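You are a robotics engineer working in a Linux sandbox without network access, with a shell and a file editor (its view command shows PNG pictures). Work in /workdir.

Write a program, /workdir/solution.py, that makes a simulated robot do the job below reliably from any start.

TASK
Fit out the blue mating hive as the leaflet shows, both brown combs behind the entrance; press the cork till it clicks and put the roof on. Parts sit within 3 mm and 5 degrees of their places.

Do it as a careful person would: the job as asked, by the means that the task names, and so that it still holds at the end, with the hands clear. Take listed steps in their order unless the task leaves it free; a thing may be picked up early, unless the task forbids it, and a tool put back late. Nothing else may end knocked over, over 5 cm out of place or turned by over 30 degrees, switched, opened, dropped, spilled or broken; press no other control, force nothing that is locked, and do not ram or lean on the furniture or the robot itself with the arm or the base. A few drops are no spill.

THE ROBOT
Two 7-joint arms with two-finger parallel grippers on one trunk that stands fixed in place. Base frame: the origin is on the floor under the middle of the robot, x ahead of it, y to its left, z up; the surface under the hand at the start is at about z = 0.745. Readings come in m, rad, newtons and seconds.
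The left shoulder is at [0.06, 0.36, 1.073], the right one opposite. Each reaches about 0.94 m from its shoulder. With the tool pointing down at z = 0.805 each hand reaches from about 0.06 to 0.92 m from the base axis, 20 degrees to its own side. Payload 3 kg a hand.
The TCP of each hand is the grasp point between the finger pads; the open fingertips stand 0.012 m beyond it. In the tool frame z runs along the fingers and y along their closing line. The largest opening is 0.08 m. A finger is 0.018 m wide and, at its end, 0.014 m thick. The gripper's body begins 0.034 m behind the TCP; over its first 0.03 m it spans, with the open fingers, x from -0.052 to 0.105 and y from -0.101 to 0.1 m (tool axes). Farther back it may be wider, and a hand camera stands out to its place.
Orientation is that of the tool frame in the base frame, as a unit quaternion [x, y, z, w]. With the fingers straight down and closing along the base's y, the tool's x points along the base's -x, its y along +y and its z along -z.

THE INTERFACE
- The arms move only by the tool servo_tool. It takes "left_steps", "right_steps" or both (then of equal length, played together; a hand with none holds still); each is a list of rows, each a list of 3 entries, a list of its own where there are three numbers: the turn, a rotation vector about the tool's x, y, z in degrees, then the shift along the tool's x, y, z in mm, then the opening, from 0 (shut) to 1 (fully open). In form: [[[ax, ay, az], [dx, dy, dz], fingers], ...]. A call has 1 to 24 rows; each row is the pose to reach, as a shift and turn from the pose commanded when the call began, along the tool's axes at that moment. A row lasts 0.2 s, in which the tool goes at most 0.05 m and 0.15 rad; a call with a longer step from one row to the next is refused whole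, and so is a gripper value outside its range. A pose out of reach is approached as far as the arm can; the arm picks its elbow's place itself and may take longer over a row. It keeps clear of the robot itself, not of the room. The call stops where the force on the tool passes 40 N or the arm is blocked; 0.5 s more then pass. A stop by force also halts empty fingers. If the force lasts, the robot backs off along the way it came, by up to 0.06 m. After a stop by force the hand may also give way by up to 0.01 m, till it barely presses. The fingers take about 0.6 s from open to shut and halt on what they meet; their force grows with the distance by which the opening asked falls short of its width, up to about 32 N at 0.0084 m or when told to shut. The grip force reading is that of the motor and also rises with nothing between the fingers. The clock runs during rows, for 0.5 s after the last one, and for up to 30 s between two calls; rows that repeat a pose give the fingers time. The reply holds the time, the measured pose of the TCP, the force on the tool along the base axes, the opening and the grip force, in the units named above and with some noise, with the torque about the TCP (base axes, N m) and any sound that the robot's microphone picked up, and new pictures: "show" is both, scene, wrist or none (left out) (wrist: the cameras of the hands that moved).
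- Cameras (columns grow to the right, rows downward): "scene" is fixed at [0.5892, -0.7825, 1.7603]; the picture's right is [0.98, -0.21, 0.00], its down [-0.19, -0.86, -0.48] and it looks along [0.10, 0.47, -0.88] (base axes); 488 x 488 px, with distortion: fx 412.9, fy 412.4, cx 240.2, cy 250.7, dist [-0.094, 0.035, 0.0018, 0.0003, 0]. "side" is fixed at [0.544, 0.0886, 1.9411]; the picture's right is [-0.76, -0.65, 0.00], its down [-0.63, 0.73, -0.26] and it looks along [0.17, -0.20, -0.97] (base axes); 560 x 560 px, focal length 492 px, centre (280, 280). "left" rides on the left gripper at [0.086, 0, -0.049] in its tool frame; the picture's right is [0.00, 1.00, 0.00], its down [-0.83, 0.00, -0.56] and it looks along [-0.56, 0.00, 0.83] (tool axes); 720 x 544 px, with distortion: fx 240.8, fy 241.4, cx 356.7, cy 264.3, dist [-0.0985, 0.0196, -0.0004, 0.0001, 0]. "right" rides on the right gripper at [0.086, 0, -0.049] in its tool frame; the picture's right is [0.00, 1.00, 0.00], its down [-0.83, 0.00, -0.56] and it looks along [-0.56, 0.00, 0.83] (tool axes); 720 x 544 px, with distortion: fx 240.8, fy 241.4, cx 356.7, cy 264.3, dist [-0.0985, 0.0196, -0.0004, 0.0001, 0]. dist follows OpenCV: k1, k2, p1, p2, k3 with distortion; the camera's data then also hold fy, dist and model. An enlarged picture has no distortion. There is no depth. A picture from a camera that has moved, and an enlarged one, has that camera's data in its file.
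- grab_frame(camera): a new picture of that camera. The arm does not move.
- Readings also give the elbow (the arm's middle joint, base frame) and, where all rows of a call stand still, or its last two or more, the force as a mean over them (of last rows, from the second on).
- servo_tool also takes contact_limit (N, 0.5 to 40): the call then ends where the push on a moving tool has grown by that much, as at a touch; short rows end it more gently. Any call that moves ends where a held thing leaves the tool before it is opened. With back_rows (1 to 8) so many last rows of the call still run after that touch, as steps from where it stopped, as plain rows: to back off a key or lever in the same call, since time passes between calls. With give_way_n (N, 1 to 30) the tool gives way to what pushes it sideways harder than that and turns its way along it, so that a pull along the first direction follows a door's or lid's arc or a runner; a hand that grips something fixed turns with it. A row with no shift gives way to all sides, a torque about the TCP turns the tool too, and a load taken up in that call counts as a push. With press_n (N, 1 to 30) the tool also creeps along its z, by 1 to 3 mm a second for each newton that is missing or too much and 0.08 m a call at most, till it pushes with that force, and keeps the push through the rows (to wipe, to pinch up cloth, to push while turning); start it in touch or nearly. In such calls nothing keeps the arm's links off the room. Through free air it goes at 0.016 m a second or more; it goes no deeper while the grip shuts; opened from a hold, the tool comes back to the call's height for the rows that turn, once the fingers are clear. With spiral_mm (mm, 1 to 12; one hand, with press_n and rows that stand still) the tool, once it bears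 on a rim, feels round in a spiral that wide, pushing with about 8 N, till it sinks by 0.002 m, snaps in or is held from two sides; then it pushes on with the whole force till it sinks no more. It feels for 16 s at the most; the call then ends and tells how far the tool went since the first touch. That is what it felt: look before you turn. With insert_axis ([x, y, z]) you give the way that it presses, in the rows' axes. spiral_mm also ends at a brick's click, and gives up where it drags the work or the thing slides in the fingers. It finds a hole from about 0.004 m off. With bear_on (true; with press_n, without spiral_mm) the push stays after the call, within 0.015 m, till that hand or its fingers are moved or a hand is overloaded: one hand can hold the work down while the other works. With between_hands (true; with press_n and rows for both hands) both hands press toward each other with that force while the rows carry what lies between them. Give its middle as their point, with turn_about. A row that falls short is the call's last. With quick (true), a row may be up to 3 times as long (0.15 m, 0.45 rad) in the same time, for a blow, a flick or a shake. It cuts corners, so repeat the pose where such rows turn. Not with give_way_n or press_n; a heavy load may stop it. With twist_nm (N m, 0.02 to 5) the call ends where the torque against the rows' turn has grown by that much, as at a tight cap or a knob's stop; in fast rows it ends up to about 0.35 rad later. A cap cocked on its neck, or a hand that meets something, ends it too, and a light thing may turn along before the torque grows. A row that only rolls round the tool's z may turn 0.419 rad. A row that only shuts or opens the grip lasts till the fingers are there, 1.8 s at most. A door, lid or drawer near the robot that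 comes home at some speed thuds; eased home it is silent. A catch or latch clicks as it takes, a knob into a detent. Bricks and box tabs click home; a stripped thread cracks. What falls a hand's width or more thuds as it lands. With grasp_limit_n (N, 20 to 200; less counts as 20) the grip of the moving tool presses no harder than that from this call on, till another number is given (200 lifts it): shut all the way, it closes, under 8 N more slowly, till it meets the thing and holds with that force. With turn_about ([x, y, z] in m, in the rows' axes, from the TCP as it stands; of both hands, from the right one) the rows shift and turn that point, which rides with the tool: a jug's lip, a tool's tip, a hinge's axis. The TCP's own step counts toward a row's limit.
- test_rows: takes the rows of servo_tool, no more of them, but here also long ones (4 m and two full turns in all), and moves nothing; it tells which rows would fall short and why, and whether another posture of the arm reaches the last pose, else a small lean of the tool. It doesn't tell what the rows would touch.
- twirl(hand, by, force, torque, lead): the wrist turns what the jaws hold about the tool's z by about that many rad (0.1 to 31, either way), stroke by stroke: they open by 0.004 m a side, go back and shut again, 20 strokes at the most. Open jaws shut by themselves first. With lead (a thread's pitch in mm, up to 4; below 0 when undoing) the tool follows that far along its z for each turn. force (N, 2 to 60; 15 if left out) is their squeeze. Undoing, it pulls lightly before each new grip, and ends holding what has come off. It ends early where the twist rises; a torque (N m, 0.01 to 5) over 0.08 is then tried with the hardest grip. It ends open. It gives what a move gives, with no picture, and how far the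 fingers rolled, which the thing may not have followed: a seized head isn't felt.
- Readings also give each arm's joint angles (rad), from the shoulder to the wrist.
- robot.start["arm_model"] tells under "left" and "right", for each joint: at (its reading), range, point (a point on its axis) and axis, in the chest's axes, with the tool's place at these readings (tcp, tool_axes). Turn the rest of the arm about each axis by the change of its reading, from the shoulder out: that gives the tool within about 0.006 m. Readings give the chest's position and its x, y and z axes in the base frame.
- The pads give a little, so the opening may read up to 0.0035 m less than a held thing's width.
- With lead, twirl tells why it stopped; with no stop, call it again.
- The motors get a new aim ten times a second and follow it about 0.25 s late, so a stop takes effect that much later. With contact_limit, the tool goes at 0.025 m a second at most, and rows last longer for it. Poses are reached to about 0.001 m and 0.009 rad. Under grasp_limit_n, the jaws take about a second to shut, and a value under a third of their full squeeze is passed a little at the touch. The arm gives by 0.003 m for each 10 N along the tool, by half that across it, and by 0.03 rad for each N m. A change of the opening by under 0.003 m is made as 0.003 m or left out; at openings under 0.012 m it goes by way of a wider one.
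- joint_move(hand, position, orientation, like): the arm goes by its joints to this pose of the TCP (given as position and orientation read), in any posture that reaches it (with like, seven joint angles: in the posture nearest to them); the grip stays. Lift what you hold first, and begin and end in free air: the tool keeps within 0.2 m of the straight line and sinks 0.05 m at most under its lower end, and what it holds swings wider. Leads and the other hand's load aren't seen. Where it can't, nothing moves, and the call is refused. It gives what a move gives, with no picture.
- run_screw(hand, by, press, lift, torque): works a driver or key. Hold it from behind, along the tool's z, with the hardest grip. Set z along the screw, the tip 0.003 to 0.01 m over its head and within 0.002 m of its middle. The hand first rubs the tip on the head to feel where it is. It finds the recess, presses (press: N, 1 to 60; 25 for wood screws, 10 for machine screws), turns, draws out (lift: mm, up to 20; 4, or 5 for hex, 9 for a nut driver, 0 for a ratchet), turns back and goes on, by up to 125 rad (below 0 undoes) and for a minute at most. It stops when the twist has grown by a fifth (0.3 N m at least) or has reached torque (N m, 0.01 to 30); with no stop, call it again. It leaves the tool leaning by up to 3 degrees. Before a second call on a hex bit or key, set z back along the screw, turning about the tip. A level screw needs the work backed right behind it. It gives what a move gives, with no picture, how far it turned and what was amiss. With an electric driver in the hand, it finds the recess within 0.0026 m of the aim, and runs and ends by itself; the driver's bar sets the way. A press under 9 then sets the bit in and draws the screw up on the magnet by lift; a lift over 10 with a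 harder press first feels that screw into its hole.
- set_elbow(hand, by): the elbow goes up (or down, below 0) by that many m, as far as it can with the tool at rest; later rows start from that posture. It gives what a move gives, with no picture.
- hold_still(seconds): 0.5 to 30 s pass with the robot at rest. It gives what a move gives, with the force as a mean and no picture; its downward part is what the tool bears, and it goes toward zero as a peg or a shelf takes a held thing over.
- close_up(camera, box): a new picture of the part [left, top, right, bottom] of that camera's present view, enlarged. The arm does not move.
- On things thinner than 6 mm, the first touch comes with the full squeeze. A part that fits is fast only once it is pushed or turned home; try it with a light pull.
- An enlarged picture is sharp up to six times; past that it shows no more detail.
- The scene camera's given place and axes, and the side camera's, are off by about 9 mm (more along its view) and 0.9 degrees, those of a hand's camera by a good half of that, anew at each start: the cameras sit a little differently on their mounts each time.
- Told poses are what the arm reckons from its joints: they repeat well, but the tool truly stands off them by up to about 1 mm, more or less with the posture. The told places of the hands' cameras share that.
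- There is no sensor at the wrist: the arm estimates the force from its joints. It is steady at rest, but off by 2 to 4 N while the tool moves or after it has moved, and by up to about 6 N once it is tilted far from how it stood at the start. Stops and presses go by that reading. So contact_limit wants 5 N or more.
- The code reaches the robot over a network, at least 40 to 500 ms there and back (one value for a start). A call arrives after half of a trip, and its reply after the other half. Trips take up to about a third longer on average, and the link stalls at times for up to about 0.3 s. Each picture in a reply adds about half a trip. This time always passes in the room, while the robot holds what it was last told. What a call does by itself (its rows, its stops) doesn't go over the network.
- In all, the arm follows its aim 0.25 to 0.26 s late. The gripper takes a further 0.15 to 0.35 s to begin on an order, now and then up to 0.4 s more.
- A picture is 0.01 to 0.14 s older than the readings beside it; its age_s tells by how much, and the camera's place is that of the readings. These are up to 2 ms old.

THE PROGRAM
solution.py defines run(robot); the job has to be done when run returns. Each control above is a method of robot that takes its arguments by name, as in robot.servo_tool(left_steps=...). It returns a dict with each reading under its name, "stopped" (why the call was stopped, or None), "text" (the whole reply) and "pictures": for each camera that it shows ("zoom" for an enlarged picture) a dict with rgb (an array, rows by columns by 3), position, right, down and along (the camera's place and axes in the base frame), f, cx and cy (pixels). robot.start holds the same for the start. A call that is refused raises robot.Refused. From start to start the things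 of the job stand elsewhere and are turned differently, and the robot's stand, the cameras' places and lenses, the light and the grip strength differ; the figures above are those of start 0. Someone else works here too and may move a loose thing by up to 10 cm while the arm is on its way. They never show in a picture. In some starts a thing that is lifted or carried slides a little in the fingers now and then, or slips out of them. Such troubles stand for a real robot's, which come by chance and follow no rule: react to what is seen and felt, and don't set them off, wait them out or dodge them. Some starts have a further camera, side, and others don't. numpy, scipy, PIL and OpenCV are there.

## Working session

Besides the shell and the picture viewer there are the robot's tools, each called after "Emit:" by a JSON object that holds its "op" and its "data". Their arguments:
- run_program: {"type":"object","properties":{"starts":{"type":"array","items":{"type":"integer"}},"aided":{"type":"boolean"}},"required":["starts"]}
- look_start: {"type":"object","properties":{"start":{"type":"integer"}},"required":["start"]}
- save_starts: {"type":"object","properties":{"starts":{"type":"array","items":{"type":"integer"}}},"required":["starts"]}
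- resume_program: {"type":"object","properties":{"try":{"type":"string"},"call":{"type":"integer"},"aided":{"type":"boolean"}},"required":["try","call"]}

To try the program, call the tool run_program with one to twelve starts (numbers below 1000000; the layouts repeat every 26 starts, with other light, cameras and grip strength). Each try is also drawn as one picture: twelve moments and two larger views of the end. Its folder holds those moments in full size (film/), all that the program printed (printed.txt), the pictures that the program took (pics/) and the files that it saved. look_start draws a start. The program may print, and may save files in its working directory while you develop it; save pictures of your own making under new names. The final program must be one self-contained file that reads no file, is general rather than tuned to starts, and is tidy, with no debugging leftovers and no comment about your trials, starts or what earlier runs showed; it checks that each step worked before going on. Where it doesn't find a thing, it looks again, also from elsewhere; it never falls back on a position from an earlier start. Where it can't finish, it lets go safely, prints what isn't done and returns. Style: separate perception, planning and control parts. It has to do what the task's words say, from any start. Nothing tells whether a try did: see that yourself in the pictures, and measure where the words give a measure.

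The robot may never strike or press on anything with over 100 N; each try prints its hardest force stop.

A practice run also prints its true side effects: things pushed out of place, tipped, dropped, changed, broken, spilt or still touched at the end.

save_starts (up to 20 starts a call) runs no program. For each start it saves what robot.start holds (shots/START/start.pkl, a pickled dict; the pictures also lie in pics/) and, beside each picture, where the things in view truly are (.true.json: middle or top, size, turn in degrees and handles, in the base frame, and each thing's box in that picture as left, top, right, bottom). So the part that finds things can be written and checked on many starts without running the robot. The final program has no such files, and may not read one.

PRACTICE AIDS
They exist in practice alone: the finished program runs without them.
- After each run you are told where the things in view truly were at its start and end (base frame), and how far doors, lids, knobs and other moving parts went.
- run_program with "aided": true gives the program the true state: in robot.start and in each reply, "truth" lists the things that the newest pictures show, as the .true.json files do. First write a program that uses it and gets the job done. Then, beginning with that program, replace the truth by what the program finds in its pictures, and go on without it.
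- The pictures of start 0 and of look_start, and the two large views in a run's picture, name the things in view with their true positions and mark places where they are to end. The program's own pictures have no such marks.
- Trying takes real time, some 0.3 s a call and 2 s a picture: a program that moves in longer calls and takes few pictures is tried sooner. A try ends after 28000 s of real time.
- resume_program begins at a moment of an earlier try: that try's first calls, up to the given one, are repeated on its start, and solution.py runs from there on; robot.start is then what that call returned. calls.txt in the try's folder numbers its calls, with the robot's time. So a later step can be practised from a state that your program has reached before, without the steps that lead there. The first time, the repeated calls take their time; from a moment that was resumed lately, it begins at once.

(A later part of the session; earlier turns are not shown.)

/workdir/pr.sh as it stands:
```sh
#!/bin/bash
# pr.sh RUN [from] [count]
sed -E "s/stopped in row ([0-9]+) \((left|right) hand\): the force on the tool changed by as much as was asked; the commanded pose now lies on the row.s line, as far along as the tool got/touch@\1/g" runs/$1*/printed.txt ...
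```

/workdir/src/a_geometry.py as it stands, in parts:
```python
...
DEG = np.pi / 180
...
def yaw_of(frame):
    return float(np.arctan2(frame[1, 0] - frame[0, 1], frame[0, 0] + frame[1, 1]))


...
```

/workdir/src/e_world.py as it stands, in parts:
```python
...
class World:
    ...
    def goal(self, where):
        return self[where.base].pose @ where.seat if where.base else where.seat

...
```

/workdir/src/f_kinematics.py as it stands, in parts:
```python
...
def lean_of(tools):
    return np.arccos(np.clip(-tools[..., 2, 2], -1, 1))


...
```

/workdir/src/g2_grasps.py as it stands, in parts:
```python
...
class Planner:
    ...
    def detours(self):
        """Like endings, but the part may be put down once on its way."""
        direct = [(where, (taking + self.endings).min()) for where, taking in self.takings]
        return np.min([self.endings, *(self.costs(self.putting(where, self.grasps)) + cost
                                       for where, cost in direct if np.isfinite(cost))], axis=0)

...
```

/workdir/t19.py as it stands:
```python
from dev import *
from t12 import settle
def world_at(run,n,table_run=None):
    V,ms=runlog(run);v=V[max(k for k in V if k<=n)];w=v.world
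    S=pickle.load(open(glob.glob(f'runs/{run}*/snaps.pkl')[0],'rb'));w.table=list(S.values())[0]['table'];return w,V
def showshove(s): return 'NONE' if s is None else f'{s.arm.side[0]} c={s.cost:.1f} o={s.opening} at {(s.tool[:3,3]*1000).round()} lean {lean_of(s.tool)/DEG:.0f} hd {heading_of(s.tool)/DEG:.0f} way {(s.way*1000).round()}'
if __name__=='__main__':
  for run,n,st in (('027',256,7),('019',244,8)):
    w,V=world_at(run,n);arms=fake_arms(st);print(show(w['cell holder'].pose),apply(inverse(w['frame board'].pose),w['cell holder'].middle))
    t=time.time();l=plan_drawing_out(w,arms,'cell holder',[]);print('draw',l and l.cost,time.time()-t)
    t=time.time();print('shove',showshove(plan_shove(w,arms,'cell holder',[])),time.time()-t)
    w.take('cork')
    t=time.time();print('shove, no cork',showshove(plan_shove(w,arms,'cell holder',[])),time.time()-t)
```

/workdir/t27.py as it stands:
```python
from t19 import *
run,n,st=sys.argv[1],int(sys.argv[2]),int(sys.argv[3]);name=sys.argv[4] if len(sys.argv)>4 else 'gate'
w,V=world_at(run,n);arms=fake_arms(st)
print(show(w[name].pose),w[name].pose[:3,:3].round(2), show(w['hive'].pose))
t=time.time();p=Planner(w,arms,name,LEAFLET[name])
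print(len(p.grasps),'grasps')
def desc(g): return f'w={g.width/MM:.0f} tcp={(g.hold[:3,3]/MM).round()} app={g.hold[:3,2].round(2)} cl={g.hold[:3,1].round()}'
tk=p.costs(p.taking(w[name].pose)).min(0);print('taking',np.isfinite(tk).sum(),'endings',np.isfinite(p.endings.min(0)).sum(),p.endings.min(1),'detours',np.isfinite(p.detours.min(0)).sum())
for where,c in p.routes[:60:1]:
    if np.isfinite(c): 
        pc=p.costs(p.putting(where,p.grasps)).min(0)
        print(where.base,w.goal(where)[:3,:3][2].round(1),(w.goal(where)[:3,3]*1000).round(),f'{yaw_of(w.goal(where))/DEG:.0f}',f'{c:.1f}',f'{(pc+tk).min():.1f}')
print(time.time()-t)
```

```bash
cd /workdir && cat >> t27.py <<'EOF'
for where,taking in p.takings:
    up=w.goal(where)[:3,:3][2].round(1)
    if abs(up[1])==1:
        f=np.isfinite(taking.min(0));print(up,(w.goal(where)[:3,3]*1000).round(),f'{yaw_of(w.goal(where))/DEG:.0f}',f.sum(),sorted({int(round(lean_of(w.goal(where)@g.hold)/DEG)) for g,k in zip(p.grasps,f) if k}))
for g,c in zip(p.grasps,p.detours.min(0)):
    if np.isfinite(c) and g.hold[1,2]>0.1: print(desc(g),c)
EOF
python3 t27.py 032_start2 245 2 | tail -n +16 | cut -c1-150 | head -120
```

```text
6.411660194396973
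[ 0. -1.  0.] [ 705. -326.  747.] 0 5 [0, 30, 45]
[ 0. -1.  0.] [ 645. -611.  759.] 0 0 []
[ 0. -1.  0.] [ 780. -341.  747.] 0 8 [0, 15, 30, 45]
[ 0. -1.  0.] [780. 199. 759.] 0 16 [0, 15, 30, 45]
[ 0. -1.  0.] [ 723. -318.  747.] 45 0 []
[ 0. -1.  0.] [ 663. -603.  759.] 45 12 [0, 15, 30]
[ 0. -1.  0.] [ 798. -333.  747.] 45 6 [15, 30]
[ 0. -1.  0.] [798. 207. 759.] 45 8 [0, 15, 30]
[ 0. -1.  0.] [ 731. -300.  747.] 90 0 []
[ 0. -1.  0.] [ 671. -585.  759.] 90 10 [0, 15, 30]
[ 0. -1.  0.] [ 806. -315.  747.] 90 0 []
[ 0. -1.  0.] [806. 225. 759.] 90 16 [0, 15, 30, 45]
[ 0. -1.  0.] [ 723. -282.  747.] 135 4 [0, 15]
[ 0. -1.  0.] [ 663. -567.  759.] 135 6 [0, 15, 30]
[ 0. -1.  0.] [ 798. -297.  747.] 135 2 [0]
[ 0. -1.  0.] [798. 243. 759.] 135 12 [0, 15, 30, 45]
[ 0. -1.  0.] [ 705. -274.  747.] 180 6 [0, 15]
[ 0. -1.  0.] [ 645. -559.  759.] 180 0 []
[ 0. -1.  0.] [ 780. -289.  747.] 180 10 [0, 15, 30]
[ 0. -1.  0.] [780. 251. 759.] 180 12 [0, 15, 30, 45]
[ 0. -1.  0.] [ 687. -282.  747.] -135 0 []
[ 0. -1.  0.] [ 627. -567.  759.] -135 0 []
[ 0. -1.  0.] [ 762. -297.  747.] -135 8 [0, 15]
[ 0. -1.  0.] [762. 243. 759.] -135 6 [0, 15, 30]
[ 0. -1.  0.] [ 679. -300.  747.] -90 0 []
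[ 0. -1.  0.] [ 619. -585.  759.] -90 6 [0, 15, 30]
[ 0. -1.  0.] [ 754. -315.  747.] -90 0 []
[ 0. -1.  0.] [754. 225. 759.] -90 13 [0, 15, 30, 45]
[ 0. -1.  0.] [ 687. -318.  747.] -45 0 []
[ 0. -1.  0.] [ 627. -603.  759.] -45 0 []
[ 0. -1.  0.] [ 762. -333.  747.] -45 2 [15]
[ 0. -1.  0.] [762. 207. 759.] -45 2 [0]
[0. 1. 0.] [ 705. -274.  764.] 0 28 [0, 15, 30, 45]
[0. 1. 0.] [ 645. -559.  776.] 0 21 [0, 15, 30]
[0. 1. 0.] [ 780. -289.  764.] 0 42 [0, 15, 30, 45]
[0. 1. 0.] [780. 251. 776.] 0 109 [0, 15, 30, 45]
[0. 1. 0.] [ 687. -282.  764.] 45 11 [0, 15, 30]
[0. 1. 0.] [ 627. -567.  776.] 45 28 [0, 15, 30]
[0. 1. 0.] [ 762. -297.  764.] 45 39 [0, 15, 30]
[0. 1. 0.] [762. 243. 776.] 45 71 [0, 15, 30, 45]
[0. 1. 0.] [ 679. -300.  764.] 90 19 [0, 15, 30, 45]
[0. 1. 0.] [ 619. -585.  776.] 90 34 [0, 15, 30]
[0. 1. 0.] [ 754. -315.  764.] 90 28 [0, 15, 30, 45]
[0. 1. 0.] [754. 225. 776.] 90 106 [0, 15, 30, 45]
[0. 1. 0.] [ 687. -318.  764.] 135 15 [0, 15, 30]
[0. 1. 0.] [ 627. -603.  776.] 135 23 [0, 15, 30]
[0. 1. 0.] [ 762. -333.  764.] 135 30 [0, 15, 30]
[0. 1. 0.] [762. 207. 776.] 135 78 [0, 15, 30, 45]
[0. 1. 0.] [ 705. -326.  764.] 180 31 [0, 15, 30, 45]
[0. 1. 0.] [ 645. -611.  776.] 180 21 [0, 15, 30]
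[0. 1. 0.] [ 780. -341.  764.] 180 40 [0, 15, 30, 45]
[0. 1. 0.] [780. 199. 776.] 180 110 [0, 15, 30, 45]
[0. 1. 0.] [ 723. -318.  764.] -135 13 [0, 15, 30]
[0. 1. 0.] [ 663. -603.  776.] -135 32 [0, 15, 30]
[0. 1. 0.] [ 798. -333.  764.] -135 39 [0, 15, 30]
[0. 1. 0.] [798. 207. 776.] -135 72 [0, 15, 30, 45]
[0. 1. 0.] [ 731. -300.  764.] -90 19 [0, 15, 30, 45]
[0. 1. 0.] [ 671. -585.  776.] -90 36 [0, 15, 30]
[0. 1. 0.] [ 806. -315.  764.] -90 28 [0, 15, 30, 45]
[0. 1. 0.] [806. 225. 776.] -90 106 [0, 15, 30, 45]
[0. 1. 0.] [ 723. -282.  764.] -45 16 [0, 15, 30]
[0. 1. 0.] [ 663. -567.  776.] -45 29 [0, 15, 30]
[0. 1. 0.] [ 798. -297.  764.] -45 30 [0, 15, 30]
[0. 1. 0.] [798. 243. 776.] -45 79 [0, 15, 30, 45]
w=16 tcp=[  0. -15.  53.] app=[ 0.    0.26 -0.97] cl=[1. 0. 0.] 9.49853884117378
w=16 tcp=[  0. -14.  50.] app=[ 0.    0.26 -0.97] cl=[1. 0. 0.] 9.298111538108156
w=16 tcp=[  0. -15.  53.] app=[ 0.    0.26 -0.97] cl=[-1. -0. -0.] 2.0132300484115486
w=16 tcp=[  0. -14.  50.] app=[ 0.    0.26 -0.97] cl=[-1. -0. -0.] 2.1758087829274078
w=16 tcp=[  0. -16.  52.] app=[ 0.    0.5  -0.87] cl=[1. 0. 0.] 11.099462060584257
w=16 tcp=[  0. -15.  49.] app=[ 0.    0.5  -0.87] cl=[1. 0. 0.] 10.899447928006479
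w=16 tcp=[  0. -16.  52.] app=[ 0.    0.5  -0.87] cl=[-1. -0. -0.] 0.9670928279279246
w=16 tcp=[  0. -15.  49.] app=[ 0.    0.5  -0.87] cl=[-1. -0. -0.] 0.7670628539956552
w=16 tcp=[  0. -18.  51.] app=[ 0.    0.71 -0.71] cl=[-1. -0. -0.] 1.7423920879423278
w=16 tcp=[  0. -16.  49.] app=[ 0.    0.71 -0.71] cl=[-1. -0. -0.] 1.5423489156772021
w=40 tcp=[ 0. -2. 36.] app=[ 0.    0.26 -0.97] cl=[1. 0. 0.] 9.741785319153143
w=40 tcp=[ 0. -1. 33.] app=[ 0.    0.26 -0.97] cl=[1. 0. 0.] 9.541378035480314
w=40 tcp=[ 0. -0. 29.] app=[ 0.    0.26 -0.97] cl=[1. 0. 0.] 10.590836849187426
w=40 tcp=[ 0. -2. 36.] app=[ 0.    0.26 -0.97] cl=[-1. -0. -0.] 8.312110045647545
w=40 tcp=[ 0. -1. 33.] app=[ 0.    0.26 -0.97] cl=[-1. -0. -0.] 8.112117602671226
w=40 tcp=[ 0. -0. 29.] app=[ 0.    0.26 -0.97] cl=[-1. -0. -0.] 9.162127656101955
w=40 tcp=[ 0. -4. 35.] app=[ 0.    0.5  -0.87] cl=[1. 0. 0.] 12.75925173441894
w=40 tcp=[ 0. -3. 32.] app=[ 0.    0.5  -0.87] cl=[1. 0. 0.] 12.889673861127195
w=40 tcp=[ 0. -1. 29.] app=[ 0.    0.5  -0.87] cl=[1. 0. 0.] 13.178386385720982
w=40 tcp=[ 0. -4. 35.] app=[ 0.    0.5  -0.87] cl=[-1. -0. -0.] 8.780202352882778
w=40 tcp=[ 0. -3. 32.] app=[ 0.    0.5  -0.87] cl=[-1. -0. -0.] 8.580217057325642
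w=40 tcp=[ 0. -1. 29.] app=[ 0.    0.5  -0.87] cl=[-1. -0. -0.] 9.643200302566585
w=40 tcp=[ 0. -2. 50.] app=[ 0.    0.26 -0.97] cl=[1. 0. 0.] 9.741772438058044
w=40 tcp=[ 0. -1. 47.] app=[ 0.    0.26 -0.97] cl=[1. 0. 0.] 9.541365168743111
w=40 tcp=[ 0. -0. 43.] app=[ 0.    0.26 -0.97] cl=[1. 0. 0.] 9.390824001551383
w=40 tcp=[ 0. -2. 50.] app=[ 0.    0.26 -0.97] cl=[-1. -0. -0.] 8.312110284534779
w=40 tcp=[ 0. -1. 47.] app=[ 0.    0.26 -0.97] cl=[-1. -0. -0.] 8.112117841534706
w=40 tcp=[ 0. -0. 43.] app=[ 0.    0.26 -0.97] cl=[-1. -0. -0.] 7.962127894932996
w=40 tcp=[ 0. -4. 49.] app=[ 0.    0.5  -0.87] cl=[1. 0. 0.] 11.34934301722291
w=40 tcp=[ 0. -3. 46.] app=[ 0.    0.5  -0.87] cl=[1. 0. 0.] 11.149328447716899
w=40 tcp=[ 0. -1. 43.] app=[ 0.    0.5  -0.87] cl=[1. 0. 0.] 10.999308938203741
w=40 tcp=[ 0. -4. 49.] app=[ 0.    0.5  -0.87] cl=[-1. -0. -0.] 8.78020259177493
w=40 tcp=[ 0. -3. 46.] app=[ 0.    0.5  -0.87] cl=[-1. -0. -0.] 8.580217296176698
w=40 tcp=[ 0. -1. 43.] app=[ 0.    0.5  -0.87] cl=[-1. -0. -0.] 8.430236817369263
w=40 tcp=[ 0. -6. 48.] app=[ 0.    0.71 -0.71] cl=[1. 0. 0.] 14.116175490482014
```

```bash
cd /workdir && cat src/a_geometry.py | sed -n 1,234p; cat t12.py | head -60
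```

```text
import functools
import itertools
from dataclasses import dataclass, field, replace

import cv2
import numpy as np
from scipy import ndimage
from scipy.spatial import ConvexHull
from scipy.spatial.transform import Rotation

# ======================================================================================
# Geometry: rigid poses (4 x 4, metres) and solids made of convex pieces
# ======================================================================================

MM = 0.001
DEG = np.pi / 180
EX, EY, EZ = np.eye(3)


def pose(rotation=None, position=(0, 0, 0)):
    result = np.eye(4)
    if rotation is not None:
        result[:3, :3] = rotation
    result[:3, 3] = position
    return result


def shift(x=0.0, y=0.0, z=0.0):
    return pose(None, (x, y, z))


def rot(axis, angle=1.0):
    return Rotation.from_rotvec(np.asarray(axis, float) * angle).as_matrix()


def rotvec(rotation):
    return Rotation.from_matrix(rotation[:3, :3]).as_rotvec()


def inverse(frame):
    return pose(frame[:3, :3].T, -frame[:3, :3].T @ frame[:3, 3])


def apply(frame, points):
    return np.asarray(points) @ frame[:3, :3].T + frame[:3, 3]


def apply_all(frames, points):
    return points @ frames[:, :3, :3].transpose(0, 2, 1) + frames[:, None, :3, 3]


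def moved(frame, offset):
    return pose(frame[:3, :3], frame[:3, 3] + offset)


def unit(vector):
    vector = np.asarray(vector, float)
    return vector / np.maximum(np.linalg.norm(vector, axis=-1, keepdims=True), 1e-12)


def norm(vector):
    return float(np.linalg.norm(vector))


def angle_between(first, second):
    """The angle of the turn that takes one pose's axes into the other's."""
    return float(np.arccos(np.clip((np.sum(first[:3, :3] * second[:3, :3]) - 1) / 2, -1, 1)))


def distance(first, second):
    return norm(first[:3, 3] - second[:3, 3])


def tilt_of(frame):
    return float(np.arccos(np.clip(frame[2, 2], -1, 1)))


def yaw_of(frame):
    return float(np.arctan2(frame[1, 0] - frame[0, 1], frame[0, 0] + frame[1, 1]))


def upright(x, y, z, yaw):
    return pose(rot(EZ, yaw), (x, y, z))


def align(first, second):
    """The smallest rotation that takes one direction into another."""
    first, second = unit(first), unit(second)
    axis = np.cross(first, second)
    if norm(axis) < 1e-9:
        if first @ second > 0:
            return np.eye(3)
        axis = np.cross(first, EX if abs(first[0]) < 0.9 else EY)
    return rot(unit(axis), np.arccos(np.clip(first @ second, -1, 1)))


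def between(first, second, share):
    turn = rotvec(first[:3, :3].T @ second[:3, :3])
    return pose(first[:3, :3] @ rot(turn, share), first[:3, 3] + share * (second[:3, 3] - first[:3, 3]))


class Piece:
    """A convex solid: the hull of points given in millimetres."""

    def __init__(self, points, material):
        self.points = np.asarray(points, float) * MM
        self.material = material
        hull = ConvexHull(self.points)
        planes, face_of = [], []
        for equation in hull.equations:
            same = [k for k, plane in enumerate(planes) if np.abs(plane - equation).max() < 1e-6]
            face_of.append(same[0] if same else len(planes))
            if not same:
                planes.append(equation)
        self.normals, self.offsets = np.array(planes)[:, :3], -np.array(planes)[:, 3]
        edges = [(*np.delete(corners, k), face_of[facet], face_of[other])
                 for facet, corners in enumerate(hull.simplices)
                 for k, other in enumerate(hull.neighbors[facet]) if face_of[facet] < face_of[other]]
        self.edges, self.triangles = np.array(edges), hull.simplices
        self.centre = (self.points.min(0) + self.points.max(0)) / 2
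        self.radius = np.linalg.norm(self.points - self.centre, axis=1).max()


class Solid:
    """A union of convex pieces."""

    def __init__(self, pieces):
        self.pieces = list(pieces)
        self.points = np.vstack([piece.points for piece in self.pieces])
        self.low, self.high = self.points.min(0), self.points.max(0)
        self.centre = (self.low + self.high) / 2
        self.radius = np.linalg.norm(self.points - self.centre, axis=1).max()
        first = np.cumsum([0] + [len(piece.points) for piece in self.pieces])
        self.edge_ends = np.vstack([piece.edges[:, :2] + at for piece, at in zip(self.pieces, first)])
        self.edge_normals = np.vstack([piece.normals[piece.edges[:, 2:]] for piece in self.pieces])
        self.piece_centres = np.array([piece.centre for piece in self.pieces])
        self.piece_radii = np.array([piece.radius for piece in self.pieces])

    @functools.lru_cache(maxsize=None)
    def skin(self, spacing):
        """Points all over the surface."""
        points = []
        for piece in self.pieces:
            for corners in piece.points[piece.triangles]:
                count = int(np.linalg.norm(corners - np.roll(corners, 1, 0), axis=1).max() / spacing * 1.5) + 1
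                first, second = np.triu_indices(count + 1)
                points.append(np.column_stack([first, second - first, count - second]) @ corners / count)
        points = np.vstack(points)
        outermost = np.argsort(-np.linalg.norm(points - self.centre, axis=1))
        cells = np.round(points[outermost] / spacing)
        return points[outermost[np.unique(cells, axis=0, return_index=True)[1]]]

    def gaps(self, points, reach):
        """How far each point (in the solid's frame) stands off it, up to reach."""
        flat = points.reshape(-1, 3)
        result = np.full(len(flat), reach)
        near = np.flatnonzero(np.all((flat > self.low - reach) & (flat < self.high + reach), axis=1))
        for piece in self.pieces if len(near) else ():
            result[near] = np.minimum(result[near], (flat[near] @ piece.normals.T - piece.offsets).max(1))
        return result.reshape(points.shape[:-1])


@dataclass(eq=False)
class Body:
    """A solid at a pose."""
    name: str
    solid: Solid
    pose: np.ndarray

    @property
    def middle(self):
        return apply(self.pose, self.solid.centre)

    @property
    def corners(self):
        return apply(self.pose, self.solid.points)

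    def at(self, new_pose):
        return Body(self.name, self.solid, new_pose)


def cast(origin, directions, bodies):
    """First hits of unit rays: their length, the normal and material there, and the body's index."""
    count = len(directions)
    length, normal = np.full(count, np.inf), np.zeros((count, 3))
    material, owner = np.full(count, "", object), np.full(count, -1)
    for index, body in enumerate(bodies):
        turn = body.pose[:3, :3]
        start, ways = (origin - body.pose[:3, 3]) @ turn, directions @ turn
        offsets = body.solid.piece_centres - start
        passing = (offsets ** 2).sum(1) - (ways @ offsets.T) ** 2 < body.solid.piece_radii ** 2
        for k in np.flatnonzero(passing.any(0)):
            piece, rays = body.solid.pieces[k], np.flatnonzero(passing[:, k])
            slope = ways[rays] @ piece.normals.T
            slope[np.abs(slope) < 1e-12] = 1e-12
            crossing = (piece.offsets - piece.normals @ start) / slope
            entries = np.where(slope < 0, crossing, -np.inf)
            face, entry = entries.argmax(1), entries.max(1)
            hit = (entry < np.where(slope > 0, crossing, np.inf).min(1)) & (entry > 0) & (entry < length[rays])
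            rays = rays[hit]
            length[rays], normal[rays] = entry[hit], piece.normals[face[hit]] @ turn.T
            material[rays], owner[rays] = piece.material, index
    return length, normal, material, owner


def box(xs, ys, zs, material):
    return Piece(list(itertools.product(xs, ys, zs)), material)


def bevelled(xs, ys, zs, bevel, material):
    """A box with all its edges cut off."""
    spans = [sorted(span) for span in (xs, ys, zs)]
    inner = [(low + bevel, high - bevel) for low, high in spans]
    return Piece([point for axis in range(3)
                  for point in itertools.product(*[(spans if k == axis else inner)[k] for k in range(3)])], material)


def rounded(xs, ys, zs, radius, material):
    """A box with all its edges rounded."""
    steps = np.arange(5) * np.pi / 8
    octant = np.array([EZ] + [rot(EZ, around) @ rot(EY, down) @ EZ for down in steps[1:] for around in steps])
    middle, half = np.mean([xs, ys, zs], axis=1), np.ptp([xs, ys, zs], axis=1) / 2
    return Piece(np.vstack([middle + signs * (half - radius + radius * octant)
                            for signs in itertools.product((-1, 1), repeat=3)]), material)


def prism(profile_xz, ys, material):
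    return Piece([(x, y, z) for x, z in profile_xz for y in ys], material)


def turned(profile_rz, material, centre=(0, 0), sides=24):
    angles = np.arange(sides) * 2 * np.pi / sides
    return Piece([(centre[0] + r * np.cos(a), centre[1] + r * np.sin(a), z)
                  for r, z in profile_rz for a in angles], material)
"""offline planning of the awkward parts, with the hive at a given good place"""
from t8 import *
def settle(w,n):
    T=w[n].pose
    if n=='gate' and T[2,1]>0.8: w.put(n,set_down(w[n].solid,pose(align(T[:3,:3]@KINDS[n].rests[2],EZ)@T[:3,:3],T[:3,3]),TABLE))
def simulate(w,arms,n,pl):
    for rep in range(5):
        t=time.time();P=Planner(w,arms,n,pl);l=P.from_table([])
        if l is None:
            if not np.isfinite(P.endings.min()): print('  ',n,'NO ENDING');return
            l=plan_drawing_out(w,arms,n,[])
            c=l.cost if l else np.inf;cl=plan_clearing(w,arms,n,[],c) if c>4 else None
            if cl:
                o,l=cl;a=l.arm;a.held=body_of(o,inverse(l.grasp.hold));a.grasp=l.grasp;a.tool=l.start@l.grasp.hold;w.take(o)
                tool=plan_setting_down(Planner(w,arms,o,LEAFLET[o]),a);w.put(o,moved(tool@a.held.pose,-1.5*MM*EZ));a.held=None
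                print('  ',n,f'{c:.1f} CLEAR',o,show(w[o].pose),f'{time.time()-t:.1f}s',flush=True);continue
            if l is None: print('  ',n,'STUCK',f'{time.time()-t:.1f}s',flush=True);return
            a=l.arm;a.held=body_of(n,inverse(l.grasp.hold));a.grasp=l.grasp;a.tool=l.start@l.grasp.hold;w.take(n)
            tool=plan_setting_down(Planner(w,arms,n,pl),a);w.put(n,tool@a.held.pose);a.held=None;settle(w,n)
            print('  ',n,'DRAW',showleg(replace(l,where=pl)),'->',show(w[n].pose),f'{time.time()-t:.1f}s',flush=True);continue
        print('  ',n,showleg(l),f'endlean {lean_of(w.goal(l.where)@l.grasp.hold)/DEG:.0f} '+(show(l.where.seat) if not l.where.base else ''),f'{time.time()-t:.1f}s',flush=True)
        if l.where.base==pl.base:return
        w.put(n,w.goal(l.where))
        if l.where.base: w.bases[n]=l.where.base
        else: w.bases.pop(n,None);settle(w,n)
if __name__=='__main__':
  for s in map(int,sys.argv[1:]):
    w=world_of(s);arms=fake_arms(s);f=f'v/hm{s}.pkl'
    if not os.path.exists(f):
        l=plan_hive_move(w,arms,[]);pickle.dump(l.where.seat if l else w['hive'].pose,open(f,'wb'))
    w.put('hive',pickle.load(open(f,'rb')));print('==',s,show(w['hive'].pose))
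    for n,pl in LEAFLET.items():
        if n in('gate','cell holder','feeder','fondant','cork') and n in w.bodies and n not in w.bases: simulate(w,arms,n,pl)
        w.put(n,w.goal(pl));w.bases[n]=pl.base
```

```bash
cd /workdir && ./pr.sh 032_start2 1 2000 170 | sed -n '/^\[419 /,/^\[440 /p'; ./pr.sh 032_start8 1 2000 170 | sed -n '/^\[286 /,/^\[306 /p'; cat src/g3_pushes.py
```

```text
[419 1675s] insert -> True above seat [-0.3  0.   0.7] [-0.3 -0.  -0.3] F [ 0.3  0.6 -1.7]
[422 1680s] follow hive True 0.81/235 [-0.3  0.2  0.3] [0.1 0.3 0.1]  true[-0.6  1.4  0.1] tilt 0/0
[422 1680s] SEAT inner cover 0.78/438 off 0.9mm 0.4deg [-0.8  0.4 -0. ] [ 0.   0.1 -0.4]  true[-0.8  1.5  0.6] tilt 0/0
[422 1680s] step =========== cell holder [0.1 0.3 0. ] [ 0.5  0.6 -0.2]
[422 1682s] from_table -> r c=0.3 w=13 tcp=[0, 0, 46] lean=1 hd=15 to inner cover lean=0 hd=60
[424 1687s] follow cell holder True 0.81/613 [ 1.6 -1.8  1.5] [-3.9 -2.   1. ]  true[0.3 0.1 1.9] tilt 3/6
[426 1692s] follow cell holder True 0.82/579 [-1.6 -1.7 -2. ] [-0.7  0.2 -0.1]  true[ 2.   1.3 -0.1] tilt 4/6
cell holder: the jaws missed the cell holder
[434 1714s] locate cell holder 0.69  [ 705. -530.  766.] yaw 14  true[ 0.9  1.7 -0.2] tilt 78/73
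[439 1729s] locate cell holder 0.72  [ 705. -530.  767.] yaw 22  true[0.5 2.2 1. ] tilt 78/73
[439 1730s] from_table -> NONE
[439 1741s] draw_out c=2.0 w=24 lean=18 hd=-1
[441 1760s] follow cell holder True 0.60/613 [ 0.5 -2.5 -0.1] [-5.2 -2.1  0. ]  true[0.1 2.  0.7] tilt 73/73
[443 1767s] follow cell holder True 0.51/684 [0.7 0.1 0.1] [ 0.4 -0.   0.3]  true[0.7 2.3 0.5] tilt 73/73
[445 1773s] grip -> width 22.3 F [ 0.1 -0.8  0.8]
[446 1779s] put_aside cell holder
[457 1824s] locate cell holder 0.74  [704.  59. 766.] yaw 103  true[-0.8  0.  -0.2] tilt 77/74
[463 1845s] locate cell holder 0.76  [704.  59. 766.] yaw -16  true[-0.8  0.   0.1] tilt 77/74
[463 1845s] from_table -> l c=4.2 w=13 tcp=[0, -6, 47] lean=32 hd=-138 to inner cover lean=45 hd=-165
[466 1857s] follow cell holder True 0.86/624 [1.4 1.4 3.4] [ 5.  -4.1  0.7]  true[1.5 1.9 1.5] tilt 71/74
[468 1863s] follow cell holder True 0.85/555 [-0.8  0.1  0.7] [-1.3  1.9 -0.1]  true[1.9 2.8 1.3] tilt 73/74
[470 1868s] grip -> width 12.6 F [-0.7 -1.  -1.7]
[474 1882s] follow hive True 0.75/30 [ 0.  -2.  -0.2] [ 0.  -0.2 -0.1]  true[-1.  -0.6 -0. ] tilt 0/0
[476 1889s] pin 0.64 [-0.4  0.7  0.5] [-0.04 -0.03  0.12]
[476 1889s] load cell holder 0.70/711 [-1.   0.2  2.5] [-0.2  0.5 -0.2]  true[-1.7 -0.5  0.6] tilt 1/1
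[478 1898s] insert -> True above seat [-0.1  1.3  1.3] [-0.2  0.2 -0.1] F [ 0.8 -0.5  2.2]
[481 1902s] follow hive True 0.70/111 [-0.9 -2.1  0.1] [ 0.  -0.2 -0.2]  true[-2.  -0.6  0.2] tilt 0/0
[481 1903s] SEAT cell holder 0.90/493 off 1.5mm 0.0deg [-1.3  0.7  0. ] [-0.  -0.  -0.1]  true[-0.9 -1.   1.2] tilt 0/0
[481 1903s] step =========== cork [ 1.   0.7 -0.2] [-0.4  0.3 -0.1]
[481 1903s] from_table -> r c=1.0 w=30 tcp=[0, -2, 27] lean=14 hd=30 to inner cover lean=15 hd=45
[483 1908s] follow cork True 0.92/545 [ 0.1 -0.9  1.6] [ 1.4  0.4 -0.9]  true[-0.6  0.7  0.1] tilt 0/0
[485 1911s] follow cork True 0.92/473 [-0.2  0.6 -0.5] [-0.1 -0.1 -1.4]  true[-0.   0.9 -0.3] tilt 0/0
[487 1914s] grip -> width 28.8 F [ 0.4 -0.9 -0.8]
[492 1932s] follow hive True 0.82/98 [ 0.4  1.4 -0. ] [-0.  -0.   0.3]  true[-1.3  0.8  0.2] tilt 0/0
[494 1939s] pin 0.75 [ 0.8 -0.8 -1.4] [-0.05 -0.06 -0.02]
[494 1939s] load cork 0.85/633 [-1.  -0.1  0.7] [ 0.1 -0.3 -0. ]  true[0.2 2.8 0.1] tilt 1/0
[496 1949s] insert -> True above seat [ 0.1 -0.5  0.1] [-0.3 -0.   0.1] F [0.4 1.  0.8]
[499 1955s] follow hive True 0.88/204 [-0.1 -0.1  0.5] [-0.2 -0.  -0.3]  true[-1.4  1.   0.7] tilt 0/0
[499 1956s] SEAT cork 0.94/530 off 1.4mm 0.0deg [-0.9  1.1  0.1] [ 0.  -0.  -0.4]  true[-0.5  2.1  0.1] tilt 0/0
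[501 1960s] follow hive True 0.63/427 [-0.2  0.  -0.4] [0.2 0.1 0. ]  true[-1.6  0.9  0.2] tilt 0/0
[503 1965s]    reply touch@7 touch@7 F [ 0.4  0.3 -0.1] z 874.8
[504 1970s]    reply None heard: snap F [-4.  -2.4 19.1] z 873.3
[506 1975s] press -> [False, True]
[506 1975s] step =========== roof [ 0.3  0.5 -0.2] [ 0.4  0.8 -0.2]
[506 1975s] from_table -> NONE
[506 1975s] drag roof
[506 1976s] stroke roof [-122.25   40.04    0.  ] lean 40
[508 1980s] follow roof True 0.88/441 [-1.4 -1.1 -1.1] [-0.4  0.  -0.3]  true[-1.4 -0.7 -1.2] tilt 5/5
[510 1988s]    reply touch@10 touch@10 F [ 0.5 -2.   3. ] z 820.5
[520 2028s] locate roof 0.90  [806. 121. 787.] yaw 96  true[-0.4 -0.5 -1.4] tilt 1/0
[520 2028s] from_table -> l c=5.3 w=16 tcp=[-4, 0, 60] lean=30 hd=-84 to hive lean=30 hd=-7
[524 2037s] follow hive True 0.86/1406 [ 0.5 -0.5 -0.4] [ 0.1 -0.1  0. ]  true[-1.2  0.2 -0.2] tilt 0/0
[526 2041s] follow roof True 0.75/331 [-0.1  0.   0.3] [-0.8 -0.   0. ]  true[-0.9 -0.7 -1.2] tilt 0/0
[528 2044s] follow roof True 0.79/243 [0.6 0.1 1.5] [ 0.1 -0.1  0. ]  true[-0.9 -0.2  0.3] tilt 0/0
[530 2048s] grip -> width 16.0 F [-1.2 -2.5 -0.5]
[536 2069s] pin 0.70 [ 0.   0.6 -0.5] [ 0.03  0.02 -0.03]
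[536 2069s] load roof 0.76/661 [ 0.2 -0.1  0.6] [ 0.1  0.  -0.9]  true[-1.3 -0.3 -1.7] tilt 1/0
[538 2076s] insert -> True above seat [1.  0.7 0.6] [ 0.2 -0.1  0.4] F [-0.7  0.8 -0.9]
[541 2081s] follow hive True 0.00/0 [0.  0.  0.2] [-0.1  0.  -0. ]  true[-1.2  0.3  0. ] tilt 0/0
[541 2082s] SEAT roof 0.73/329 off 0.3mm 0.1deg [-0.1  0.2 -0. ] [ 0.   0.  -0.1]  true[-0.8 -0.1 -0.7] tilt 0/0
Not done: gate
                                                                                                                                                                          
[543 2089s] end
[286 961s] follow frame board True 0.62/230 [ 0.4 -0.8 -0.7] [ 0.1 -0.1  0.1]  true[-0.5 -0.  -0.4] tilt 0/0
[286 961s] SEAT gate 0.65/338 off 2.7mm 0.1deg [-1.2 -2.4  0. ] [0.  0.  0.1]  true[-1.8  0.8  0.2] tilt 0/5
[286 961s] from_table -> r c=3.7 w=16 tcp=[0, -12, 50] lean=0 hd=0 to hive lean=0 hd=177
[288 965s] follow gate True 0.90/359 [0.  4.2 1.3] [ 5.3  0.1 -0.1]  true[0.  0.7 0.6] tilt 5/5
[290 970s] follow gate True 0.75/281 [ 0.  -0.7 -0.3] [-0.9 -0.  -0. ]  true[-0.3  0.7  0.3] tilt 5/5
[292 975s] grip -> width 15.4 F [-1.   0.   2.2]
[298 1007s] follow hive True 0.72/1177 [ 0.2  0.1 -0.3] [0.  0.2 0.1]  true[-0.5  0.3 -0.7] tilt 0/0
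[300 1013s] pin 0.69 [ 1.2 -1.  -2.2] [-0.12  0.06 -0.14]
[300 1014s] load gate 0.47/365 [-0.7 -0.1 -0.8] [ 0.1 -1.2 -0. ]  true[-0.4  0.9  1. ] tilt 1/0
[301 1021s]    reply touch@7 touch@7 F [-1.1  0.8  2.1] z 894.8
gate: the right hand touched something on its way down
[302 1023s] from_hand -> r c=3.6 w=16 tcp=[0, -12, 49] lean=2 hd=177 to hive lean=1 hd=177
[305 1029s] follow hive True 0.67/1182 [-0.2 -0.3  0.4] [ 0. -0.  0.]  true[-0.2  0.1 -0.3] tilt 0/0
[306 1030s] pin 0.72 [ 1.4 -0.6 -1.7] [-0.13  0.06 -0.14]
# ======================================================================================
# Planning, part 4: pressing on things and moving them along the table
# ======================================================================================

TELLING_PARTS = ("feeder", "excluder", "yellow frame 1", "gate", "inner cover", "cell holder", "cork", "roof")


def fingertip_poses(arm, relief, point):
    """Tool poses that set the shut fingertips on a point, and their costs."""
    slants = [(0, 0), (10, 0), *itertools.product((20, 30, 40, 48, 54), (0, -25, 25))]
    directions = [rot(EZ, arm.chain.bearing(point) + aside * DEG) @ rot(EY, -lean * DEG) @ -EZ for lean, aside in slants]
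    tools = np.array([tool_pose(point, heading * DEG, direction)
                      for direction in directions for heading in range(0, 360, 15)])
    tips = apply_all(tools, finger_solid(0).points)
    lowest = tips[..., 2] < tips[..., 2].min(1, keepdims=True) + 0.5 * MM
    tools[:, :3, 3] += point - (tips * lowest[..., None]).sum(1) / lowest.sum(1, keepdims=True)
    high = tools.copy()
    high[:, 2, 3] = CLEAR_LEVEL + 0.05
    able = arm.chain.reaches(tools, relief) & arm.chain.reaches(high) & (relief.gripper_rise(tools, 0, 1) < 3 * MM)
    tight = relief.gripper_rise(tools, 0, 6) > 5 * MM
    return tools, np.where(able, arm.chain.strain(tools) + 2 * tight, np.inf)


def fingertip_pose(arms, relief, point):
    """The arm and the tool pose that best set the shut fingertips on a point."""
    options = [(costs.min(), arm, tools[costs.argmin()]) for arm in arms
               for tools, costs in [fingertip_poses(arm, relief, point)]]
    cost, arm, tool = min(options, key=lambda option: option[0])
    if np.isinf(cost):
        raise Setback("no hand can get at it")
    return arm, tool


def way_into_reach(arms, body, least=0.0):
    """The arm nearest to a thing, and the way toward it that brings the thing into easy reach."""
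    arm = min(arms, key=lambda arm: arm.chain.span(body.middle))
    return arm, -rot(EZ, arm.chain.bearing(body.middle)) @ EX * max(arm.chain.span(body.middle) - EASY_SPAN, least)


def slides_freely(world, name, way):
    body = world[name]
    path = poses_at(moved(body.pose, EZ * 3 * MM), np.linspace(0.1, 1, 10)[:, None] * way)
    points = apply_all(path, body.solid.skin(body.solid.radius / 8))
    return least_gap(points, world.without(name, *world.riders(name))) > 0


def headings_of(world):
    """Directions all round, among them those along and across the rack."""
    rack = yaw_of(world["frame board"].pose) if "frame board" in world.bodies else 0
    return rack + np.arange(0, 360, 15) * DEG


def ways_out(world, arm, name, lengths):
    """The ways along which a thing can slide to a handier place, and the cost of each place; the best first."""
    middle, relief = world[name].middle, Relief(world.without(name, *world.riders(name)))
    ways = np.array([rot(EZ, heading) @ EX * length for heading in headings_of(world) for length in lengths])
    costs = awkwardness(relief, arm, middle + ways)
    good = ((costs < awkwardness(relief, arm, middle) - 0.3)
            & (world.overhang(middle + ways) < max(world.overhang(middle), -10 * MM)))
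    order = [k for k in np.argsort(costs) if good[k] and slides_freely(world, name, ways[k])]
    return ways[order], costs[order]


def leading_spots(body, way):
    """Points on a thing's top, a little short of the edge that goes ahead along this way."""
    points = body.middle + np.arange(0, body.solid.radius, 4 * MM)[:, None] * unit(way)
    points[:, 2] = Relief([body]).under(points)
    on_top = points[body.solid.gaps(apply(inverse(body.pose), points), 5 * MM) < 1 * MM]
    return on_top[np.argsort(np.abs(np.arange(len(on_top)) - (len(on_top) - 6)))[:11:2]]


def plan_drag(world, arms, name):
    """The arm, its pose for pressing on a thing's top, and the way along which the thing is to trail it; or None."""
    relief, others = Relief(world.without()), Relief(world.without(name, *world.riders(name)))
    arm, straight = way_into_reach(arms, world[name], 25 * MM)
    for way in [straight] if KINDS[name].lid else ways_out(world, arm, name, (0.03, 0.06, 0.1, 0.15))[0][:12]:
        for point in leading_spots(world[name], way):
            tools, costs = fingertip_poses(arm, relief, point)
            for share in (0.25, 0.5, 0.75, 1):
                able = np.flatnonzero(np.isfinite(costs))
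                onward = shift(*share * way) @ tools[able]
                if len(able):
                    costs[able[(others.gripper_rise(onward, 0, 3) > 0) | ~arm.chain.reaches(onward, others)]] = np.inf
            if np.isfinite(costs.min()):
                return arm, tools[costs.argmin()], way
    return None


def plan_centring(world, name):
    """A spot on a seated part's top and the way to slide it, if the part lies off the middle of its seat."""
    body, seat = world[name], world.goal(LEAFLET[name])
    way, angle = offset_of(name, body.pose, seat)
    if way < 1.7 * MM and angle < 3 * DEG:
        return None
    now = min(twins_of(name, body.pose), key=lambda twin: angle_between(twin, seat))
    spots = body.solid.high * [(0, share, 1) for share in ((-0.6, 0.6) if angle > 2.5 * DEG else (0,))]
    ways = (apply(seat, spots) - apply(now, spots)) * (1, 1, 0)
    best = np.linalg.norm(ways, axis=1).argmax()
    return apply(now, spots[best]), ways[best]


def trouble_with(world, arms, at):
    """How hard the parts that are still to come would be to fit with the hive at this pose."""
    trial, total = world.copy(), 0.0
    trial.put("hive", at)
    for name, where in LEAFLET.items():
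        if name in TELLING_PARTS and name in trial.bodies and trial.bases.get(name) != where.base:
            planner, start = Planner(trial, arms, name, where), trial[name].pose
            if KINDS[name].lid:
                start = moved(start, way_into_reach(arms, trial[name])[1])
            total += min(planner.onward(start), planner.endings.min() + 2 * REGRASP_COST, 50)
        trial.put(name, trial.goal(where))
        trial.bases[name] = where.base
    return total


def hive_moves(world, arms):
    """For each of some turns, the roomiest pose in reach that the hive can be slid to; the easiest first."""
    hive, others = world["hive"], world.without("hive", *world.riders("hive"))
    drawn = [body.at(moved(body.pose, way_into_reach(arms, body)[1])) for body in others if KINDS[body.name].lid]
    relief, later = Relief(others), Relief(others + drawn)
    rim = hive.solid.skin(6 * MM)
    rim = rim[(rim[:, 2] < 5 * MM) & (np.abs(rim[:, :2]) > (0.11, 0.055)).any(1)] * (1, 1, 0)
    spots, moves = world.table_spots(), []
    for turn in np.array([0, -20, 20, -45, 45, -70, 70, -100, 100]) * DEG:
        poses = poses_at(pose(rot(EZ, yaw_of(hive.pose) + turn)), spots)
        rims = apply_all(poses, rim)
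        room = later.room(rims, 2 * MM).min(1)
        costs = (4 * remoteness(arms, spots) + 3 * ramp(room, 60 * MM, 0) + abs(turn)
                 + 3 * np.linalg.norm(spots - hive.pose[:3, 3], axis=1) + 9 * (room < 8 * MM))
        costs[world.overhang(rims).max(1) > 40 * MM] = np.inf
        for k in np.argsort(costs)[:min(np.isfinite(costs).sum(), 40)]:
            path = np.array([between(hive.pose, poses[k], share) for share in np.linspace(0.1, 1, 16)])
            if relief.under(apply_all(path, rim), 2).max() < TABLE + 2 * MM:
                moves.append((costs[k], poses[k]))
                break
    return [at for _, at in sorted(moves, key=lambda move: move[0])]


def plan_hive_move(world, arms, failed):
    """The leg that slides the hive to where the job is plainly easier, or None."""
    least, best = trouble_with(world, arms, world["hive"].pose) - REGRASP_COST, None
    for at in hive_moves(world, arms)[:6]:
        trouble = trouble_with(world, arms, at) + angle_between(at, world["hive"].pose)
        leg = Planner(world, arms, "hive", Place(None, at)).from_table(failed) if trouble < least else None
        if leg:
            least, best = trouble, leg
    return best
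```

```bash
cd /workdir && sed -n 424,434p runs/032_start2/calls.txt | cut -c1-260; grep -n "" runs/032_start2/printed.txt | sed -n '/\[426 /,/\[434 /p' | cut -c1-200; ls runs/032_start2 | grep -E 'o4(2[0-9]|3[0-4])'; cat src/h_arm.py
```

```text
424 1107.3 s close_up
425 1111.1 s servo_tool
426 1111.2 s close_up
427 1113.9 s servo_tool
428 1115.1 s servo_tool
429 1116.5 s servo_tool
430 1118.7 s servo_tool
431 1122.0 s servo_tool
432 1122.1 s close_up
433 1125.6 s servo_tool
434 1125.7 s close_up
240:[426 1692s] follow cell holder True 0.82/579 [-1.6 -1.7 -2. ] [-0.7  0.2 -0.1]  true[ 2.   1.3 -0.1] tilt 4/6
241:cell holder: the jaws missed the cell holder
242:[434 1714s] locate cell holder 0.69  [ 705. -530.  766.] yaw 14  true[ 0.9  1.7 -0.2] tilt 78/73
o422_fhive.jpg
o422_sinnercover.jpg
o424_fcellholder.jpg
o426_fcellholder.jpg
o432_lcellholder.jpg
o434_lcellholder.jpg
# ======================================================================================
# Control, part 1: one arm with its gripper and camera
# ======================================================================================

WIDEST = 80 * MM
MOST_ROWS = 24
PLAIN_POSTURE = [0, 0.6, 0, 1.7, 0, 1.1, 0]
CAMERA_ON_TOOL = pose(np.array([[0, 1, 0], [-0.8275, 0, -0.5614], [-0.5614, 0, 0.8275]]).T, (0.08635, 0, -0.0484))


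class Setback(Exception):
    """A step went wrong in a way that another try may mend."""


class Arm:
    def __init__(self, robot, side):
        self.robot, self.side = robot, side
        self.chain = Chain(robot.start, side)
        self.lens = robot.start["pictures"][side]
        self.mount = Mount((4 * MM, 4 * MM, 8 * MM), 0.6 * DEG)
        self.clicked = False    # since this was last cleared
        self.wound_up = False
        self.read(robot.start)
        self.aim, self.opening = self.tool, WIDEST
        self.held = None        # a Body in the tool's frame
        self.grasp = None

    def read(self, reply):
        turn = Rotation.from_quat(reply[self.side + "_orientation"]).as_matrix()
        self.tool = pose(turn, reply[self.side + "_position"])
        self.width = reply[self.side + "_width"]
        self.force = np.array(reply[self.side + "_ft_force"])
        self.joints = np.array(reply[self.side + "_joint angles"])
        self.clicked |= "snap" in reply["text"] or "click" in reply["text"]
        self.reply = reply

    @property
    def load(self):
        return self.held.at(self.tool @ self.held.pose) if self.held else None

    @property
    def blind(self):
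        return self.held is not None and KINDS[self.held.name].lid

    @property
    def parts(self):
        return [Body("gripper", gripper_solid(self.width), self.tool), *filter(None, [self.load])]

    @property
    def holding(self):
        """Whether the jaws stand as far apart as the thing between them is wide."""
        return self.held is not None and abs(self.width - self.grasp.width) < min(
            self.grasp.slack, 0.75 * self.grasp.width)

    def play(self, poses, **options):
        """Lead the tool through these poses; tells whether it was stopped on the way."""
        for first in range(0, len(poses), MOST_ROWS):
            part, back = poses[first:first + MOST_ROWS], inverse(self.aim)
            rows = [[(rotvec(back @ step) / DEG).tolist(), ((back @ step)[:3, 3] / MM).tolist(),
                     float(self.opening / WIDEST)] for step in part]
            try:
                self.read(self.robot.servo_tool(**{self.side + "_steps": rows}, **options))
            except self.robot.Refused as refusal:
                raise Setback(f"the {self.side} arm refused a move: {refusal}") from refusal
            short = distance(self.tool, part[-1]) > 8 * MM or angle_between(self.tool, part[-1]) > 4 * DEG
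            if self.reply["stopped"] or short:
                self.wound_up |= "at its end" in self.reply["text"]
                self.chain.girth += 20 * MM * ("forearm on something" in self.reply["text"])
                self.aim = self.tool
                return True
            self.aim = part[-1]
        return False

    def move(self, poses):
        """A move through free air."""
        if self.play(poses):
            raise Setback(f"the {self.side} arm did not get there: {self.reply['stopped'] or 'out of reach'}")

    def feel(self, poses, limit=8):
        """A slow move that ends at a touch; tells whether there was one."""
        return self.play(poses, contact_limit=limit)

    def bear_down(self, poses, force):
        """Lead the tool through these poses while it presses downward."""
        self.play(poses, press_n=force, insert_axis=(-EZ @ self.aim[:3, :3]).tolist())
        self.aim = self.tool

    def ease_off(self):
        """Come up from pressing, and take the pose that the tool then springs back to as its aim."""
        rows = creep(self.aim, moved(self.aim, EZ * 30 * MM), 6 * MM)
        self.play(rows + rows[-1:] * 3)
        self.aim = self.tool

    def set_fingers(self, opening, **options):
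        self.opening = float(np.clip(opening, 0, WIDEST))
        self.play([self.aim], **options)

    @property
    def contorted(self):
        """Whether the arm has run against a joint's end, or has its shoulder or forearm turned so that it may."""
        return self.wound_up or (abs(self.joints[0]) > 1.7 and self.joints[1] < 0) or abs(self.joints[4]) > 2.2

    def unwind(self, tool):
        """Go by the joints to the plainest posture that has the tool at this pose."""
        try:
            self.read(self.robot.joint_move(hand=self.side, position=tool[:3, 3].tolist(), like=PLAIN_POSTURE,
                                            orientation=Rotation.from_matrix(tool[:3, :3]).as_quat().tolist()))
        except self.robot.Refused:
            return
        self.aim, self.wound_up = self.tool if self.reply["stopped"] else tool, False

    def aim_for(self, tool):
        """The pose to ask for, near the present one, so that the tool comes to rest at this one."""
        return tool @ inverse(self.tool) @ self.aim

    def look(self, points=None, margin=12 * MM):
        """An enlarged picture around these points, or of all that lies above the fingers."""
        size = np.array(self.lens["rgb"].shape[1::-1])
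        low, high = size * (0.16, 0), size * (0.84, 0.68)
        if points is not None:
            local = apply(inverse(self.tool @ CAMERA_ON_TOOL @ self.mount.correction), points)
            flat = capped(local[:, :2] / np.maximum(local[:, 2:], 0.01), 1.6)
            radius = (flat ** 2).sum(1, keepdims=True)
            bend = self.lens.get("dist", (0, 0))
            pixels = self.lens["f"] * flat * (1 + bend[0] * radius + bend[1] * radius ** 2)
            pixels += (self.lens["cx"], self.lens["cy"])
            rim = self.lens["f"] * margin / max(np.median(local[:, 2]), 0.05)
            low, high = np.clip(pixels.min(0) - rim, 0, size), np.clip(pixels.max(0) + rim, 0, size)
        half = np.maximum((high - low) / 2, size / 12)
        middle = np.clip((low + high) / 2, half, size - half)
        corners = [int(value) for value in (*(middle - half), *(middle + half))]
        view = View(self.robot.close_up(camera=self.side, box=corners)["pictures"]["zoom"], self.mount)
        self.tool = view.told @ inverse(CAMERA_ON_TOOL)
        view.robot_parts = self.parts
        return view
```

```bash
cd /workdir && python3 t13.py 032_start2 424 434 2>&1 | tail -2; cat t13.py | head -20
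```

```text
432 [('hive roof', [0.921, 0.078, 0.786]), ('mating hive body', [0.706, -0.165, 0.795])]
434 [('hive roof', [0.921, 0.078, 0.786]), ('mating hive body', [0.706, -0.165, 0.795])]
from dev import *
V,ms=runlog(sys.argv[1]);ns=[n for n in V if int(sys.argv[2])<=n<=int(sys.argv[3])]
mont([V[n].rgb for n in ns],'v/m.png',4,400,[f'{n} {V[n].side} {(V[n].tool[:3,3]*1000).round()}' for n in ns])
for n in ns: print(n,[(k,t[0]['centre']) for k,t in V[n].truth.items() if k in('mating hive body','hive roof')])
```

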